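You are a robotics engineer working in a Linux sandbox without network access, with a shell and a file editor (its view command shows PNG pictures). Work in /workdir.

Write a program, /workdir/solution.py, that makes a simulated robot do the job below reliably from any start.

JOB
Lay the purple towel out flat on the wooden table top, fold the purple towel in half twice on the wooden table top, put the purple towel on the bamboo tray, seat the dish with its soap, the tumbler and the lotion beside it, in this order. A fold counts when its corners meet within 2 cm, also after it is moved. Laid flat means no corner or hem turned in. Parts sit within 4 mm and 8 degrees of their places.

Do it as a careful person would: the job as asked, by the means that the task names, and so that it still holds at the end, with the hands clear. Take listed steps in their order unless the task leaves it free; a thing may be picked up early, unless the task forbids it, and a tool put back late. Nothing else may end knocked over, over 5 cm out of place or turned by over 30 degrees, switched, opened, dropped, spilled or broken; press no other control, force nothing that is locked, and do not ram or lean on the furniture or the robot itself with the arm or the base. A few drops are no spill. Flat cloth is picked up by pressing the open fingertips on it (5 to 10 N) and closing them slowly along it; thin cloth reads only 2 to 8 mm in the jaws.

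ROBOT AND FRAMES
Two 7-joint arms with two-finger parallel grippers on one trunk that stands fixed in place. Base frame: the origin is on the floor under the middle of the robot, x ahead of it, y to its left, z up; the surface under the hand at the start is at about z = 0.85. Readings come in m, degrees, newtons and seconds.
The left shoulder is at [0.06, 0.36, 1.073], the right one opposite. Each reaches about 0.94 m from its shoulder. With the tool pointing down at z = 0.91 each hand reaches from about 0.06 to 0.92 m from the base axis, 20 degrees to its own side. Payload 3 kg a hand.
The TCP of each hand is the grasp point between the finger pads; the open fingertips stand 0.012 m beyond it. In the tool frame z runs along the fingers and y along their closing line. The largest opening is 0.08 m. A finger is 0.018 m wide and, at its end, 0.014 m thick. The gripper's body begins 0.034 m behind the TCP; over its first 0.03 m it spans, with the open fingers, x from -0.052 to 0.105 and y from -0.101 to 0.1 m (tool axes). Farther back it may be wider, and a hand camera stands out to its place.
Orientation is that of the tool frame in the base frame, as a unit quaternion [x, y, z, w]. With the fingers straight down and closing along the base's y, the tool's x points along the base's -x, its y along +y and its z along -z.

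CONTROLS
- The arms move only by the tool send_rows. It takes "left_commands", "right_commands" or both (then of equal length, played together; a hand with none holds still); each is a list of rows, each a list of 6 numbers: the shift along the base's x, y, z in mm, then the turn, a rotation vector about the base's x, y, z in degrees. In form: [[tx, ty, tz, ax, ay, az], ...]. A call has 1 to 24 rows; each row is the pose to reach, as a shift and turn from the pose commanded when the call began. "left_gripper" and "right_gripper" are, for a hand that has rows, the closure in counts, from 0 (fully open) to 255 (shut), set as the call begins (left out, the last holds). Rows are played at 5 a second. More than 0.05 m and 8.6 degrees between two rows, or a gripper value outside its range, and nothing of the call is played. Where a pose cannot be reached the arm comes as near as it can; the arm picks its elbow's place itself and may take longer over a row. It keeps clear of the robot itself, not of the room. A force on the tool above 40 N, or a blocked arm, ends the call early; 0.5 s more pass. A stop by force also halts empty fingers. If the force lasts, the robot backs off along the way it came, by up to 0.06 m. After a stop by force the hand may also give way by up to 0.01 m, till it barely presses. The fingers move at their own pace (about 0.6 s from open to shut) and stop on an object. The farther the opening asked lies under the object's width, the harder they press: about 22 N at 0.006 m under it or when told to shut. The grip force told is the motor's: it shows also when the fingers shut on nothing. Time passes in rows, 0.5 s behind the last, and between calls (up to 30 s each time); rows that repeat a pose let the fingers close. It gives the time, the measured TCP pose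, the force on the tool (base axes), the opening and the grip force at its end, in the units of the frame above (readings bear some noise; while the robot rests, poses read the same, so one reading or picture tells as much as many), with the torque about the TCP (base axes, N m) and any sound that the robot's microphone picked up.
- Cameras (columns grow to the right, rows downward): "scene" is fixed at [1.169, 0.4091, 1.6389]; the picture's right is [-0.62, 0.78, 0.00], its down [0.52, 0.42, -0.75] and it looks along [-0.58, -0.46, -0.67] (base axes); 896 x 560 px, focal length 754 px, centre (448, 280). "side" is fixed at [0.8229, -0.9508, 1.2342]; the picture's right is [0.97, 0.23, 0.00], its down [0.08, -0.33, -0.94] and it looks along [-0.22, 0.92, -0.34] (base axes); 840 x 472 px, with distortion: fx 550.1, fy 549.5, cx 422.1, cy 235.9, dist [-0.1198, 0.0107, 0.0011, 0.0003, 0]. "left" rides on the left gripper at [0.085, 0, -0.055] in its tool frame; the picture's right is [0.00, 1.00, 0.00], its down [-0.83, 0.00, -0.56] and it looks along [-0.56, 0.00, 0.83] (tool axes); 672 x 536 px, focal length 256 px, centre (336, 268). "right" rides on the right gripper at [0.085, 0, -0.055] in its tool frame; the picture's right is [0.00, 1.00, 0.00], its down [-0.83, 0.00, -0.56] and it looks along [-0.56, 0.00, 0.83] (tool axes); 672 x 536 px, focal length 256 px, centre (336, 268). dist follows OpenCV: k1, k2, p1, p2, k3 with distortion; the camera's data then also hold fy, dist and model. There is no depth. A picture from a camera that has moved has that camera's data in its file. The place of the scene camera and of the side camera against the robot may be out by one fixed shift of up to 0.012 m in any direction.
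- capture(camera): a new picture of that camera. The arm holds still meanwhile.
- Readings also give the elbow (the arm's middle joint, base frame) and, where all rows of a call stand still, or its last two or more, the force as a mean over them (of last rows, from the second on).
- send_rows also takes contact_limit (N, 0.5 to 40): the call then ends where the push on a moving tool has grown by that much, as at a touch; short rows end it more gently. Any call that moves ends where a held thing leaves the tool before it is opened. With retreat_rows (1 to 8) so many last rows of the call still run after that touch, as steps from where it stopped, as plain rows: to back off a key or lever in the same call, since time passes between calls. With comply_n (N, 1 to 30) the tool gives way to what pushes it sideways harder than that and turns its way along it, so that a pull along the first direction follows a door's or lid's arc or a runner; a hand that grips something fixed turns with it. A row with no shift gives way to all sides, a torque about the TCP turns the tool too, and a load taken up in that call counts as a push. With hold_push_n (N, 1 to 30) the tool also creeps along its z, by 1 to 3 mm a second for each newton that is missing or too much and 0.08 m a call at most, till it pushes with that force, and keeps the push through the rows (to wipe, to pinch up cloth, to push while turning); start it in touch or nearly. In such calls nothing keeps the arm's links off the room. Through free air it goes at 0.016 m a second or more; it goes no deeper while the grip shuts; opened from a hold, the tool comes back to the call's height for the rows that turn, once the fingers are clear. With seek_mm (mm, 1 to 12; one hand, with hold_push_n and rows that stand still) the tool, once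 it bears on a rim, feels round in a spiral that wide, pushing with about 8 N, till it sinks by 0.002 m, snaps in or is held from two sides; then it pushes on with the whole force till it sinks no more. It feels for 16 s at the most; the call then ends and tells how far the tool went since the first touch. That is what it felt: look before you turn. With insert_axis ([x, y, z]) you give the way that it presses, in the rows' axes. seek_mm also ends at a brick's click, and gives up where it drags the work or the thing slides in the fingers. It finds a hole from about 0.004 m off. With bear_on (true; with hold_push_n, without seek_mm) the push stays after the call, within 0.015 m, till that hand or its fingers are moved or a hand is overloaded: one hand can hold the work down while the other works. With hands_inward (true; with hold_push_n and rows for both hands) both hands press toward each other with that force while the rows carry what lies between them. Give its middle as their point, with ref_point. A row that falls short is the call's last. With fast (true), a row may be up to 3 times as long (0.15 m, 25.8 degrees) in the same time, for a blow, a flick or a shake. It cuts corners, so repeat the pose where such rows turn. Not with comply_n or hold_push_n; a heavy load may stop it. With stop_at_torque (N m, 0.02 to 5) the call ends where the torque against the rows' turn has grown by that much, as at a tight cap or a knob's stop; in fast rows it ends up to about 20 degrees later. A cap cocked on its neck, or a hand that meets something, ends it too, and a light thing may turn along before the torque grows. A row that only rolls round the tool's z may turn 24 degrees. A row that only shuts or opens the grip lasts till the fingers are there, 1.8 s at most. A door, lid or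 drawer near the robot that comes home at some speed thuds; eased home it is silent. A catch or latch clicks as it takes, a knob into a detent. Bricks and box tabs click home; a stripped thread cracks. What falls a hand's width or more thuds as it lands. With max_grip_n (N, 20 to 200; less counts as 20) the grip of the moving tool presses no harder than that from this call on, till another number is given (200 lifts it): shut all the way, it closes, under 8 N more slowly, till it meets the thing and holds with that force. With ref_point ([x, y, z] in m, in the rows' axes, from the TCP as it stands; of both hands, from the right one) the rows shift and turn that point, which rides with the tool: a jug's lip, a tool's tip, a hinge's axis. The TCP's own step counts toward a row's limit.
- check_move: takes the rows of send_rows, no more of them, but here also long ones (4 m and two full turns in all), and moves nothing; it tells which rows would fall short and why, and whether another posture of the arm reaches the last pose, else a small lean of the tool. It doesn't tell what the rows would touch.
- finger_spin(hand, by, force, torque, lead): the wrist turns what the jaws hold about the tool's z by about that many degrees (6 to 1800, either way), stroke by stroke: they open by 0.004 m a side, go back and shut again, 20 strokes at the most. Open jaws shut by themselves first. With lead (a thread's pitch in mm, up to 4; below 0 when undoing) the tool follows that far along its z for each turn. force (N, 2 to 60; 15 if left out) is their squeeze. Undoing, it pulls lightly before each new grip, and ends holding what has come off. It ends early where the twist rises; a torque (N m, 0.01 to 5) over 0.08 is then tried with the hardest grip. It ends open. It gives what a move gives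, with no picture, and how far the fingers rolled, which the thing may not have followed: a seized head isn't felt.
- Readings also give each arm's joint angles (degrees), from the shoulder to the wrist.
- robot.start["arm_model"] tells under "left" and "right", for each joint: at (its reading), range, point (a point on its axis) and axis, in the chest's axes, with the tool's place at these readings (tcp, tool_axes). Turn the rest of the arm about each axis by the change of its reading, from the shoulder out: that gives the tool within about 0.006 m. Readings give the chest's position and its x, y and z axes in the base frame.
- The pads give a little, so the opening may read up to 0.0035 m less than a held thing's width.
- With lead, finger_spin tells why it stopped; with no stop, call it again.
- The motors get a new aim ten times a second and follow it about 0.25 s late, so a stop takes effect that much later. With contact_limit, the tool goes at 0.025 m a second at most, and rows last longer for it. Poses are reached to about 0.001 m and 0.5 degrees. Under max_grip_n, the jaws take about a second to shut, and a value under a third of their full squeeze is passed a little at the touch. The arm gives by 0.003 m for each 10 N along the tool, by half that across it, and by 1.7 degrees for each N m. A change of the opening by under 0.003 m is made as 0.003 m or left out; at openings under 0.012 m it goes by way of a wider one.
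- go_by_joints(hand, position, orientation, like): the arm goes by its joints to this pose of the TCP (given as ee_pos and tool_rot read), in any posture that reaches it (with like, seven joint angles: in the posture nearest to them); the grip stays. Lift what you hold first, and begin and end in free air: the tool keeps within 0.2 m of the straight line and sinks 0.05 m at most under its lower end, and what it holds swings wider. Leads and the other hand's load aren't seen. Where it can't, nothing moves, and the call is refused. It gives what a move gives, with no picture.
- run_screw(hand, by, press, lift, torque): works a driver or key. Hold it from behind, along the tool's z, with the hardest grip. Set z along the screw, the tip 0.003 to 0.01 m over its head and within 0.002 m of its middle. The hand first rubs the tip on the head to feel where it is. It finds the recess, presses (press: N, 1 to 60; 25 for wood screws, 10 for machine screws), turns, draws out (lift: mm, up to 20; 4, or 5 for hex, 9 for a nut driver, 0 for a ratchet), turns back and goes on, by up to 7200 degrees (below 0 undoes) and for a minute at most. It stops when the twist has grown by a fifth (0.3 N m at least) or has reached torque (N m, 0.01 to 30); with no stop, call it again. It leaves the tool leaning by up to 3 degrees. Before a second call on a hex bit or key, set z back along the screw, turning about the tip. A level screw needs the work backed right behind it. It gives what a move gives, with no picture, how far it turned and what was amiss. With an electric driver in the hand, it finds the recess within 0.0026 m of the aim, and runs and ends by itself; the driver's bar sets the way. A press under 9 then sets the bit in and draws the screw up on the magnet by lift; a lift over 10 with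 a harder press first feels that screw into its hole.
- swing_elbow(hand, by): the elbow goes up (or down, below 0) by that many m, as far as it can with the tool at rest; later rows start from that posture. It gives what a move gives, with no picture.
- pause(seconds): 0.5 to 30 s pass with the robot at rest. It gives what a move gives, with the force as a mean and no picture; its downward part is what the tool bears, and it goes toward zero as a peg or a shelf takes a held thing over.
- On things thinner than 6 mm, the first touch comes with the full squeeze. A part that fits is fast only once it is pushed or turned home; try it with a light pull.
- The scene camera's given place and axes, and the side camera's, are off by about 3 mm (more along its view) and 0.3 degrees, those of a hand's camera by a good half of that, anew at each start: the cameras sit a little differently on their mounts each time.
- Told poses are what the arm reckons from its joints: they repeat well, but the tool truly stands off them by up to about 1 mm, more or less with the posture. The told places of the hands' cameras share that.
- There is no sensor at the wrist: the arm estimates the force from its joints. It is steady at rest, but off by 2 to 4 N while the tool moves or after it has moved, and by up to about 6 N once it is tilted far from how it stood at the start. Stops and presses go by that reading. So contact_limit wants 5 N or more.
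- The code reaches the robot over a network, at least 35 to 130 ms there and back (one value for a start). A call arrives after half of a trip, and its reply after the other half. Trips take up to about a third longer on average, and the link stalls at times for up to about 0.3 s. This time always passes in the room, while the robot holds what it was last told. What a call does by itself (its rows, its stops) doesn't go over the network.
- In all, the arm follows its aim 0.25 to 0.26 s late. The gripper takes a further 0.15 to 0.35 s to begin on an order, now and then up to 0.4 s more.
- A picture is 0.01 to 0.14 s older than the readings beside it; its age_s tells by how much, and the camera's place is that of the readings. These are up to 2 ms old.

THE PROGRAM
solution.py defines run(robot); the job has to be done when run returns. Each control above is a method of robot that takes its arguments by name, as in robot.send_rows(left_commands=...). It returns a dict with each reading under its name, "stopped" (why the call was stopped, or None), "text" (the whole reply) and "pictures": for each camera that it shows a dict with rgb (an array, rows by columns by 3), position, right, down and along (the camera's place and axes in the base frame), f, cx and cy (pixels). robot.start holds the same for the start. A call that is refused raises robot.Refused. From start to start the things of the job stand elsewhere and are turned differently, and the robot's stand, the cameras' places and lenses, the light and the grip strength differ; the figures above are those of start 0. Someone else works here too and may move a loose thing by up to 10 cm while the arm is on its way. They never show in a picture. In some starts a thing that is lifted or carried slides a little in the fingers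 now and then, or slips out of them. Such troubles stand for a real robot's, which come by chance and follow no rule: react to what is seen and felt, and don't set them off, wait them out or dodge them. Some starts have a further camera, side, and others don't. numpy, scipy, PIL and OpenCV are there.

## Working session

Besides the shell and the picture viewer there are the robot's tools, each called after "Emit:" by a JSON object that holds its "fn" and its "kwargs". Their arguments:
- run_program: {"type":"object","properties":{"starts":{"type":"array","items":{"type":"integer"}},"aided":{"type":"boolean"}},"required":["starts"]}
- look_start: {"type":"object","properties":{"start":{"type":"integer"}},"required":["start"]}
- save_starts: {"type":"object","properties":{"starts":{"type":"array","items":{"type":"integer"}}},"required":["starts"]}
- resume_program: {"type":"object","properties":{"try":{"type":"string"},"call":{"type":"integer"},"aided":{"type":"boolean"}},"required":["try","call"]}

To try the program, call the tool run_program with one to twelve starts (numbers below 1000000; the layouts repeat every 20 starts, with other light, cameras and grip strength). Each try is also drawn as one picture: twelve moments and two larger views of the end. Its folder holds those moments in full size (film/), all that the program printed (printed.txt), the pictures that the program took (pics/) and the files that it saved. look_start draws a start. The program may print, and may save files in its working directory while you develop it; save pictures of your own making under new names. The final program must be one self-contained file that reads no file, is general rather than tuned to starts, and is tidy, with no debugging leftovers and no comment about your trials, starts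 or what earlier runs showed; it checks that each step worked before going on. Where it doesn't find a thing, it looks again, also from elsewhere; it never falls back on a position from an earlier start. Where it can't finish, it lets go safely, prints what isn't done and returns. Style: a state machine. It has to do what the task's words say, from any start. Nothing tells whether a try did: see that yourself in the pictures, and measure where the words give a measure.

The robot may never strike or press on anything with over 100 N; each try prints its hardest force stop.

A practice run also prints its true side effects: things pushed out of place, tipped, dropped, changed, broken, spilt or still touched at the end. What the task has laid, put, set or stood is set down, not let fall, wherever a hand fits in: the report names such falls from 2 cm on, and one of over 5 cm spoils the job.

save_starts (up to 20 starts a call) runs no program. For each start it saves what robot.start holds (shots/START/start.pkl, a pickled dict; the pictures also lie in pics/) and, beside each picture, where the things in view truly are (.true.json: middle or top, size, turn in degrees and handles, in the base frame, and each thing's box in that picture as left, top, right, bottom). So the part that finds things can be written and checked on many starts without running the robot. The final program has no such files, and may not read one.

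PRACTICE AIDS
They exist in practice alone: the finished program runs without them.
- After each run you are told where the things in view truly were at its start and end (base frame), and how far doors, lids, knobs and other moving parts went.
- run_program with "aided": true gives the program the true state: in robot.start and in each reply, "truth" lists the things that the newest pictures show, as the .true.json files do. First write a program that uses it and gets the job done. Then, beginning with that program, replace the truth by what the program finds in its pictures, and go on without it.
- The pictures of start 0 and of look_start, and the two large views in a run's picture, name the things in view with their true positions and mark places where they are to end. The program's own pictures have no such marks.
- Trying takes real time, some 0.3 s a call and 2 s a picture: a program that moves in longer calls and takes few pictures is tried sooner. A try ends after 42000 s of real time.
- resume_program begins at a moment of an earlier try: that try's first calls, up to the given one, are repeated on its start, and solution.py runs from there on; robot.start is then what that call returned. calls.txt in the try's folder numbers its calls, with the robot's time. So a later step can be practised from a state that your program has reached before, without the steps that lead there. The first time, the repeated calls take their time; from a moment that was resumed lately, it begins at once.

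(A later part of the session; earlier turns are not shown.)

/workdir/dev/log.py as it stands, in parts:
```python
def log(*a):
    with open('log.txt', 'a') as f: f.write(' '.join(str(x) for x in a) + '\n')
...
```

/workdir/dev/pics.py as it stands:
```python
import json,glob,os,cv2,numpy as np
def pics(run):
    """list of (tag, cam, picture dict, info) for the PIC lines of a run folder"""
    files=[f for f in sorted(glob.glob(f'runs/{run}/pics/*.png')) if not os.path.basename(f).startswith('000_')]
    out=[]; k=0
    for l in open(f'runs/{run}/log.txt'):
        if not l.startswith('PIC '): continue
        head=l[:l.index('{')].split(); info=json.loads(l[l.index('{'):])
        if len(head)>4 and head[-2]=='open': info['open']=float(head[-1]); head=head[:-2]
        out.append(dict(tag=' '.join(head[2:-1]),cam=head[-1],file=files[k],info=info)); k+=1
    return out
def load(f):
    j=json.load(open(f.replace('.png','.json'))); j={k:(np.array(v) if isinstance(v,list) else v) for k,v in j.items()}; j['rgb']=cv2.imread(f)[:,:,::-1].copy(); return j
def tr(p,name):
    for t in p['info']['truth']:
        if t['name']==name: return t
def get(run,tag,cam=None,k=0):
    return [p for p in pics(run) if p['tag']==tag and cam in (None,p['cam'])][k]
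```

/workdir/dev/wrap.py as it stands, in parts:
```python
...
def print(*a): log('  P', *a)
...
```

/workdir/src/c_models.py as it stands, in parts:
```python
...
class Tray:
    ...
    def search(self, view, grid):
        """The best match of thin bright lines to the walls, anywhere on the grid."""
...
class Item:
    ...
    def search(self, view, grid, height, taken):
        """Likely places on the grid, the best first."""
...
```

```bash
cd /workdir; ls dev
```

```text
base.py
brief.py
crop.py
f_job_ridge.py.txt
idmap.py
ids.py
k1.py
kin.py
lg.sh
log.py
mk.sh
mont.py
o1.py
p1.py
p2.py
p3.py
p4.py
p5.py
p6.py
pics.py
pinchstat.py
q1.py
q2.py
q3.py
qflat.py
qlib.py
r.py
rect.py
s1.py
sheet.py
src_v26
src_v33
summ.py
t1.py
t2.py
t3.py
t4.py
t5.py
t_col.py
t_f2.py
t_hem.py
t_lie.py
t_loc.py
t_plan.py
t_ref.py
t_sc.py
t_wood.py
tab.sh
vt.py
wrap.py
```

```bash
cd /workdir && grep -v '^PIC' runs/036_start152/log.txt | cut -c1-170 | sed -n 1,22p; echo; sed -n 1,45p runs/036_start152/calls.txt | awk '{printf "%s:%s:%s ", $1,$2,substr($4,1,4)}'; echo; grep '^PIC' runs/036_start152/log.txt | cut -c1-40 | head -16; cat dev/sheet.py; cat dev/pinchstat.py
```

```text
start None
S survey ok t0-9 c0 [155, 301, 3] rel [[7, -3, 18], [59, 275, 25], [-14, 292, 0]] d01 20 d32 79 max 296 xy 296 top 34 open 0.31 sides [109, 284, 106, 285] J [2, -21, 4, 1
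S bring_towel ok t9-23 c0 [144, 94, 3] rel [[8, -3, 18], [3, 280, 24], [-72, 284, 0]] d01 20 d32 79 max 298 xy 298 top 33 open 0.31 sides [100, 280, 103, 290] J [11, 17, 
   pinch 0.03 [7.7, 4.2]
   pinch_top_layer [4.8, 4.2]
S spread_towel ok t23-54 c0 [144, 94, 3] rel [[8, -3, 18], [3, 280, 24], [-72, 284, 0]] d01 20 d32 79 max 298 xy 298 top 33 open 0.31 sides [100, 280, 103, 290] J [0, 51,
S check_flat ok t54-56 c0 [66, 135, 3] rel [[340, -95, 1], [311, 190, 10], [145, 211, 0]] d01 353 d32 168 max 365 xy 364 top 33 open 0.75 sides [349, 282, 197, 261] J [-1
   draw_to [-176, -75]
S smooth_towel ok t56-65 c0 [66, 135, 3] rel [[340, -95, 1], [311, 190, 10], [145, 211, 0]] d01 353 d32 168 max 365 xy 364 top 33 open 0.75 sides [349, 282, 197, 261] J [
S check_flat FAIL t65-68 c0 [0, 119, 3] rel [[352, -5, 2], [213, 259, 9], [45, 227, 0]] d01 352 d32 171 max 385 xy 385 top 31 open 0.73 sides [347, 295, 197, 236] J [-5, 
  P check_flat: the towel did not open
S size_up ok t71-73 c0 [0, 119, 3] rel [[352, -5, 2], [213, 259, 9], [45, 227, 0]] d01 352 d32 171 max 385 xy 385 top 31 open 0.73 sides [351, 293, 197, 235] J [-8, 15, 1
S bring_towel ok t73-92 c0 [-7, 104, 3] rel [[315, 70, 2], [201, 248, 14], [49, 245, 0]] d01 323 d32 153 max 323 xy 323 top 35 open 0.61 sides [276, 206, 169, 245] J [4, 
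   pinch 0.03 [8.0, 4.5]
   pinch_top_layer [3.2, 4.5]
S spread_towel ok t92-142 c0 [-7, 104, 3] rel [[315, 70, 2], [201, 248, 14], [49, 245, 0]] d01 323 d32 153 max 323 xy 323 top 35 open 0.61 sides [276, 206, 169, 245] J [-
S check_flat FAIL t142-144 c0 [300, 62, 7] rel [[-48, 76, -4], [29, 289, -4], [-193, 84, -4]] d01 90 d32 302 max 302 xy 302 top 47 open 0.45 sides [142, 283, 298, 182] J 
  P check_flat: the towel did not open
S size_up ok t146-147 c0 [300, 62, 7] rel [[-48, 76, -4], [29, 289, -4], [-193, 84, -4]] d01 90 d32 302 max 302 xy 302 top 47 open 0.45 sides [143, 282, 298, 182] J [-6, 
S bring_towel ok t147-169 c0 [245, 70, 9] rel [[-141, 97, -6], [-86, 320, -6], [-268, 85, -31]] d01 171 d32 298 max 331 xy 331 top 45 open 0.47 sides [249, 282, 34, 272] 
   pinch 0.03 [0.0, 0.0]
   pinch 0.032 [0.0, 4.2]

1:1.4:send 2:1.5:capt 3:2.5:capt 4:4.7:send 5:4.8:capt 6:8.6:send 7:8.6:capt 8:10.4:send 9:12.4:send 10:12.5:capt 11:14.2:send 12:14.2:capt 13:15.3:send 14:16.6:send 15:20.0:send 16:21.0:send 17:21.8:send 18:23.0:send 19:23.0:capt 20:26.3:send 21:26.4:capt 22:26.5:capt 23:27.5:send 24:28.9:send 25:30.9:send 26:31.7:send 27:32.9:send 28:33.6:send 29:34.8:send 30:36.0:send 31:36.8:send 32:38.1:send 33:39.1:send 34:43.0:send 35:44.6:send 36:49.3:send 37:51.9:send 38:53.6:send 39:55.8:send 40:55.8:capt 41:56.0:capt 42:57.9:send 43:58.0:capt 44:58.1:capt 45:60.1:send 
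PIC 1 survey right open 0.0800 {"tcp": [
PIC 2 survey left open 0.0800 {"tcp": [0
PIC 3 survey right open 0.0800 {"tcp": [
PIC 4 survey right open 0.0800 {"tcp": [
PIC 5 bring_towel left open 0.0800 {"tcp
PIC 6 bring_towel left open 0.0400 {"tcp
PIC 7 bring_towel left open 0.0800 {"tcp
PIC 8 spread_towel left open 0.0304 {"tc
PIC 9 spread_towel right open 0.0301 {"t
PIC 10 check_flat left open 0.0800 {"tcp
PIC 11 check_flat right open 0.0800 {"tc
PIC 12 smooth_towel right open 0.0301 {"
PIC 13 smooth_towel left open 0.0304 {"t
PIC 14 check_flat left open 0.0800 {"tcp
PIC 15 check_flat right open 0.0794 {"tc
PIC 16 size_up left open 0.0800 {"tcp": 
"""python dev/sheet.py RUN 'tag cam [x y w h]' ... -> /tmp/s.png"""
import sys; sys.path.insert(0,'/workdir/dev')
from pics import *
def sheet(run,specs,cols=3,size=(400,300),out='/tmp/s.png'):
    ims=[]
    for sp in specs:
        w=sp.split(); r=run
        if '@' in w[0]: w[0],r=w[0].split('@')
        k=0
        if '#' in w[0]: w[0],k=w[0].split('#'); k=int(k)
        im=cv2.imread(get(r,w[0],w[1],k)['file'])
        if len(w)>2: x,y,a,b=map(int,w[2:]); im=im[y:y+b,x:x+a]
        s=min(size[0]/im.shape[1],size[1]/im.shape[0]); im=cv2.resize(im,None,fx=s,fy=s,interpolation=cv2.INTER_AREA if s<1 else cv2.INTER_CUBIC)
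        c=np.zeros((size[1],size[0],3),np.uint8); c[:im.shape[0],:im.shape[1]]=im[:size[1],:size[0]]
        cv2.putText(c,' '.join(sp.split()[:2]),(4,14),0,.45,(0,255,255),1); ims.append(c)
    while len(ims)%cols: ims.append(np.zeros_like(ims[0]))
    cv2.imwrite(out,np.vstack([np.hstack(ims[i:i+cols]) for i in range(0,len(ims),cols)]))
if __name__=='__main__': sheet(sys.argv[1],sys.argv[2:])
import sys,re; sys.path.insert(0,'dev')
from vt import *
rows=[]
for d in sorted(glob.glob('runs/0*')):
    r=os.path.basename(d)
    if int(r[:3])<int(sys.argv[1]) or not os.path.exists(d+'/log.txt'): continue
    L=open(d+'/log.txt').read().split('\n')
    P={}
    for l in L:
        if l.startswith('PIC') and ' spread_towel ' in l[:40]:
            h=l.split()[3]
            if h not in P: P[h]=json.loads(l[l.index('{'):])
    m=[l for l in L if l.startswith('   pinch 0.0')]
    if len(P)<2 or not m: continue
    o=eval(m[0][m[0].index('['):])
    T={t['name']:t for h in P for t in P[h]['truth']}
    if 'purple towel' not in T: continue
    c=np.array(T['purple towel']['own_corners'])[:,:2]; al=unit(c[2]-c[1]); ah=-left_of(al)
    out=[]
    for h,k,s in (('left',2,-1),('right',1,1)):
        dd=np.array(P[h]['tcp'][:2])-c[k]; yaw=Pose.measured(P[h]['tcp'],P[h]['q'],-90*SIDE[h]).yaw+90*SIDE[h]
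        out+= [-dd@ah*1000, s*dd@al*1000, yaw-bearing(ah), o[h=='right']]
    rows.append((r,*out, 1000*c[2][0]))
for r in sorted(rows,key=lambda r:r[4]): print('%-14s L back %.0f in %.0f yaw %4.1f -> %.1f | R back %.0f in %.0f yaw %4.1f -> %.1f  x %.0f'%r)
```

```bash
cd /workdir && python - <<'E'
import cv2,glob,numpy as np
fs=sorted(glob.glob('runs/036_start152/pics/*.png'))
print([f.split('/')[-1] for f in fs][:22])
E
python dev/sheet.py 036_start152 'bring_towel#2 left' 'check_flat#0 left' 'check_flat#1 left' 'check_flat#0 right' 'check_flat#1 right' 'spread_towel#0 left'; python dev/pinchstat.py 23 | awk '{print}' | cut -c1-120
```

```text
['000_left.png', '000_right.png', '000_scene.png', '000_side.png', '002_right.png', '003_left.png', '005_right.png', '008_right.png', '011_left.png', '014_left.png', '022_left.png', '025_left.png', '026_right.png', '049_left.png', '050_right.png', '052_right.png', '053_left.png', '061_left.png', '062_right.png', '066_left.png', '067_right.png', '072_left.png']
026_start112   L back 24 in 22 yaw -1.0 -> 0.0 | R back 23 in 26 yaw -0.6 -> 4.1  x 668
035_start137   L back 132 in 12 yaw  2.5 -> 0.0 | R back 118 in 37 yaw  2.5 -> 3.3  x 650
023_start10    L back 24 in 21 yaw -0.2 -> 0.5 | R back 20 in 22 yaw -0.5 -> 4.3  x 565
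025_start12    L back 24 in 17 yaw -0.8 -> 1.0 | R back 21 in 20 yaw -0.7 -> 3.5  x 667
033_start137   L back 22 in 20 yaw -1.1 -> 1.7 | R back 21 in 21 yaw -1.0 -> 5.0  x 668
026_start103   L back 31 in 18 yaw -0.6 -> 3.6 | R back 28 in 23 yaw -0.7 -> 4.1  x 568
023_start12    L back 26 in 18 yaw -1.0 -> 3.8 | R back 22 in 22 yaw -0.2 -> 3.8  x 670
033_start134   L back 25 in 17 yaw -0.7 -> 3.8 | R back 24 in 23 yaw -1.0 -> 4.2  x 614
026_start106   L back 26 in 20 yaw -0.8 -> 4.0 | R back 23 in 21 yaw -1.1 -> 5.0  x 514
026_start118   L back 29 in 20 yaw -1.0 -> 4.0 | R back 25 in 25 yaw -0.8 -> 4.0  x 518
033_start122   L back 25 in 20 yaw -1.2 -> 4.0 | R back 23 in 25 yaw -0.5 -> 4.7  x 570
033_start127   L back 26 in 17 yaw -0.9 -> 4.0 | R back 22 in 25 yaw -0.5 -> 3.2  x 569
036_start155   L back 25 in 20 yaw -1.3 -> 4.0 | R back 23 in 25 yaw -0.9 -> 4.0  x 569
023_start15    L back 26 in 15 yaw -0.1 -> 4.1 | R back 21 in 24 yaw -0.3 -> 3.5  x 574
023_start19    L back 25 in 20 yaw -0.4 -> 4.1 | R back 19 in 23 yaw -0.7 -> 3.4  x 571
023_start8     L back 25 in 20 yaw -0.5 -> 4.1 | R back 22 in 21 yaw -0.7 -> 4.8  x 567
033_start120   L back 28 in 24 yaw -0.4 -> 4.1 | R back 23 in 25 yaw -0.5 -> 4.1  x 665
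033_start125   L back 28 in 20 yaw -0.3 -> 4.1 | R back 23 in 20 yaw -0.3 -> 4.1  x 621
036_start157   L back 25 in 18 yaw -1.1 -> 4.1 | R back 24 in 27 yaw -1.0 -> 4.4  x 670
023_start17    L back 26 in 22 yaw -0.4 -> 4.2 | R back 24 in 19 yaw -0.8 -> 4.2  x 676
025_start6     L back 28 in 23 yaw -0.7 -> 4.2 | R back 23 in 23 yaw -1.0 -> 3.9  x 518
026_start100   L back 27 in 20 yaw -0.6 -> 4.2 | R back 22 in 19 yaw -0.4 -> 3.8  x 666
026_start101   L back 28 in 21 yaw -0.8 -> 4.2 | R back 24 in 24 yaw -0.4 -> 4.0  x 540
026_start117   L back 28 in 18 yaw  0.1 -> 4.2 | R back 21 in 22 yaw  0.1 -> 4.4  x 669
029_start6     L back 26 in 22 yaw -1.0 -> 4.2 | R back 23 in 22 yaw -0.6 -> 4.2  x 518
033_start123   L back 29 in 21 yaw -0.6 -> 4.2 | R back 24 in 19 yaw -0.2 -> 4.2  x 570
033_start130   L back 26 in 23 yaw -0.2 -> 4.2 | R back 21 in 27 yaw -0.5 -> 3.4  x 568
033_start132   L back 27 in 20 yaw -0.5 -> 4.2 | R back 24 in 24 yaw -0.5 -> 3.9  x 668
036_start143   L back 29 in 21 yaw -0.0 -> 4.2 | R back 23 in 21 yaw -0.1 -> 3.8  x 566
023_start4     L back 26 in 20 yaw -0.6 -> 4.3 | R back 21 in 26 yaw  0.0 -> 4.1  x 629
026_start105   L back 27 in 21 yaw -1.0 -> 4.3 | R back 24 in 22 yaw -0.7 -> 4.1  x 622
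026_start107   L back 27 in 19 yaw -0.5 -> 4.3 | R back 21 in 24 yaw -0.2 -> 6.0  x 568
033_start121   L back 27 in 20 yaw -0.6 -> 4.3 | R back 22 in 21 yaw -0.4 -> 4.9  x 540
036_start141   L back 27 in 22 yaw -0.6 -> 4.3 | R back 24 in 25 yaw -0.6 -> 4.3  x 540
036_start146   L back 26 in 17 yaw -0.7 -> 4.3 | R back 24 in 23 yaw -1.1 -> 4.3  x 519
036_start153   L back 31 in 23 yaw -0.7 -> 4.3 | R back 25 in 26 yaw -0.7 -> 4.0  x 599
036_start158   L back 28 in 23 yaw -0.7 -> 4.3 | R back 24 in 26 yaw -0.6 -> 3.8  x 519
023_start0     L back 27 in 21 yaw  0.2 -> 4.4 | R back 21 in 25 yaw -0.1 -> 4.0  x 664
023_start1     L back 28 in 23 yaw -1.1 -> 4.4 | R back 24 in 20 yaw -0.5 -> 4.4  x 540
025_start0     L back 26 in 19 yaw  0.2 -> 4.4 | R back 20 in 26 yaw  0.0 -> 0.8  x 666
029_start1     L back 27 in 25 yaw -0.3 -> 4.4 | R back 23 in 20 yaw -0.1 -> 4.4  x 540
029_start18    L back 27 in 18 yaw -0.3 -> 4.4 | R back 23 in 22 yaw -0.5 -> 3.7  x 519
033_start138   L back 25 in 20 yaw -1.5 -> 4.4 | R back 24 in 23 yaw -1.0 -> 3.7  x 517
036_start150   L back 27 in 21 yaw -1.3 -> 4.4 | R back 25 in 23 yaw -0.5 -> 4.4  x 569
036_start142   L back 25 in 23 yaw -0.8 -> 4.5 | R back 22 in 27 yaw -0.5 -> 4.3  x 569
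023_start13    L back 29 in 18 yaw -0.9 -> 4.6 | R back 26 in 25 yaw -0.7 -> 4.3  x 599
025_start10    L back 24 in 20 yaw -0.6 -> 4.6 | R back 19 in 21 yaw -0.5 -> 0.0  x 565
025_start13    L back 29 in 21 yaw -1.2 -> 4.6 | R back 27 in 25 yaw -0.8 -> 4.6  x 599
026_start104   L back 24 in 15 yaw -1.0 -> 4.6 | R back 20 in 26 yaw -0.4 -> 3.2  x 635
029_start12    L back 26 in 18 yaw -0.9 -> 4.6 | R back 23 in 21 yaw -0.9 -> 4.6  x 668
029_start13    L back 29 in 19 yaw -0.8 -> 4.6 | R back 26 in 25 yaw -1.0 -> 4.3  x 599
029_start14    L back 29 in 21 yaw -1.6 -> 4.6 | R back 26 in 21 yaw -1.3 -> 4.3  x 614
023_start2     L back 26 in 21 yaw -1.1 -> 4.7 | R back 23 in 22 yaw -0.7 -> 4.3  x 569
029_start3     L back 27 in 24 yaw -0.3 -> 6.7 | R back 23 in 22 yaw -0.7 -> 4.4  x 564
036_start140   L back 26 in 25 yaw -0.5 -> 6.7 | R back 21 in 23 yaw -0.0 -> 3.5  x 663
033_start126   L back 31 in 23 yaw -0.6 -> 7.4 | R back 28 in 24 yaw -0.3 -> 4.3  x 521
023_start6     L back 27 in 22 yaw -0.4 -> 7.5 | R back 24 in 23 yaw -0.3 -> 3.9  x 518
026_start113   L back 27 in 21 yaw -0.9 -> 7.7 | R back 25 in 23 yaw -0.7 -> 4.1  x 599
036_start152   L back 28 in 22 yaw -0.4 -> 7.7 | R back 25 in 24 yaw -0.6 -> 4.2  x 671
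026_start102   L back 27 in 23 yaw -0.9 -> 8.2 | R back 23 in 22 yaw -0.8 -> 4.3  x 569
036_start144   L back 28 in 23 yaw -0.5 -> 8.2 | R back 23 in 25 yaw -0.0 -> 4.6  x 620
```

View /tmp/s.png

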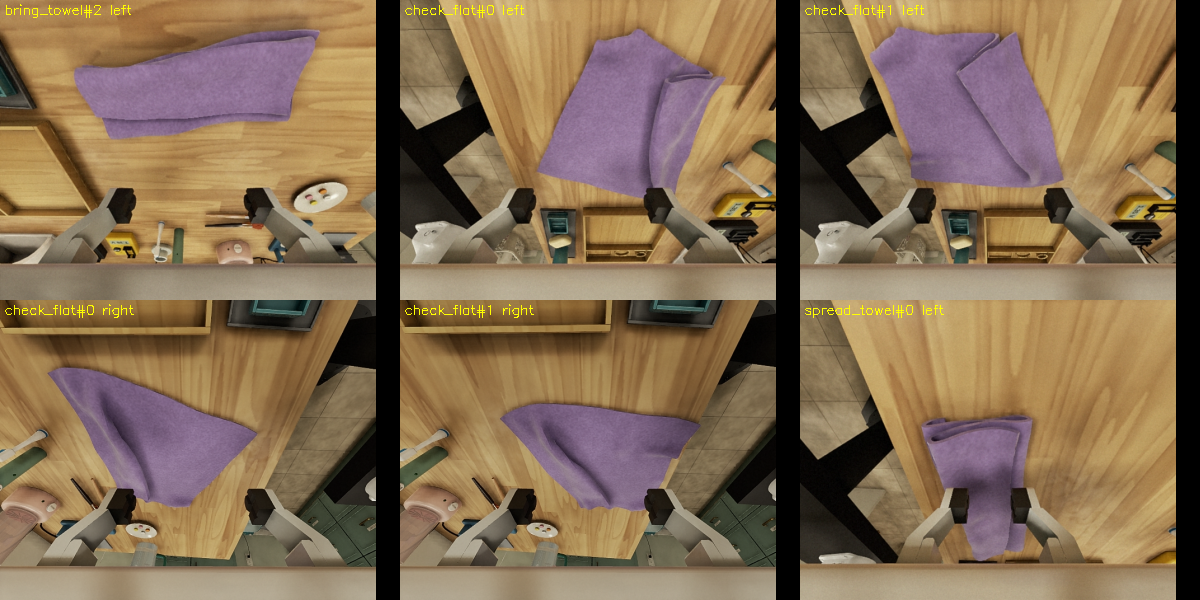

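```bash
cd /workdir && python - <<'E'
import re,glob,numpy as np
for st in ('fold_once','turn_strip','fold_twice','draw_packet','check_bay'):
    rows=[]
    for d in sorted(glob.glob('runs/036*')):
        if d.endswith('152'): continue
        l=[l for l in open(d+'/log.txt') if l.startswith('S '+st+' ok')]
        if not l: continue
        rel=np.array(eval(re.search(r'rel (\[\[.*?\]\])',l[-1]).group(1)))
        rows.append(np.r_[rel[0,:2],(rel[1]-rel[2])[:2],-rel[2,:2],(rel[0]-rel[1])[:2]])
    rows=np.array(rows); print('%-12s'%st,'c1-c0, c2-c3, c0-c3, c1-c2 mean',rows.mean(0).round(1),'sd',rows.std(0).round(1))
print(rows)
E
```

```text
fold_once    c1-c0, c2-c3, c0-c3, c1-c2 mean [  -3.2   -8.     0.7   -1.1    5.9 -289.5    2.  -296.4] sd [2.1 1.3 2.8 3.  4.5 2.9 3.8 1.2]
turn_strip   c1-c0, c2-c3, c0-c3, c1-c2 mean [  -6.2    3.3   -1.    -0.7 -290.7   -5.  -295.9   -1. ] sd [1.4 2.  3.  3.  2.7 4.4 1.  3.1]
fold_twice   c1-c0, c2-c3, c0-c3, c1-c2 mean [-7.5  1.7 -1.7 -1.7  4.4 -1.5 -1.4  2. ] sd [2.  2.8 3.2 3.5 3.7 3.4 4.1 2.6]
draw_packet  c1-c0, c2-c3, c0-c3, c1-c2 mean [ 1.5  9.9 -1.3  1.7 -2.6 -3.1  0.1  5.1] sd [2.7 1.8 3.  3.3 3.4 3.9 2.9 4.9]
check_bay    c1-c0, c2-c3, c0-c3, c1-c2 mean [-0.5 12.8 -7.5  4.9 -5.1 -1.8  2.   6.1] sd [2.1 1.5 2.5 2.  5.1 4.2 3.5 3.6]
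[[ -1  10 -11   8 -15   6  -5   8]
 [  2  13  -5   4  -8  -2  -1   7]
 [  1  13  -6   5   3  -9  10  -1]
 [  1  12 -11   5 -12   2   0   9]
 [  1  13  -6   4  -5  -3   2   6]
 [  0  14  -5   4  -3  -4   2   6]
 [ -6  16  -7   3   1   0   2  13]
 [ -1  13  -8   7  -5  -4   2   2]
 [  1  12  -6   5  -5  -4   2   3]
 [ -2  14  -6   1   0  -6   4   7]
 [ -1  11 -12   8  -7   4   4   7]]
```

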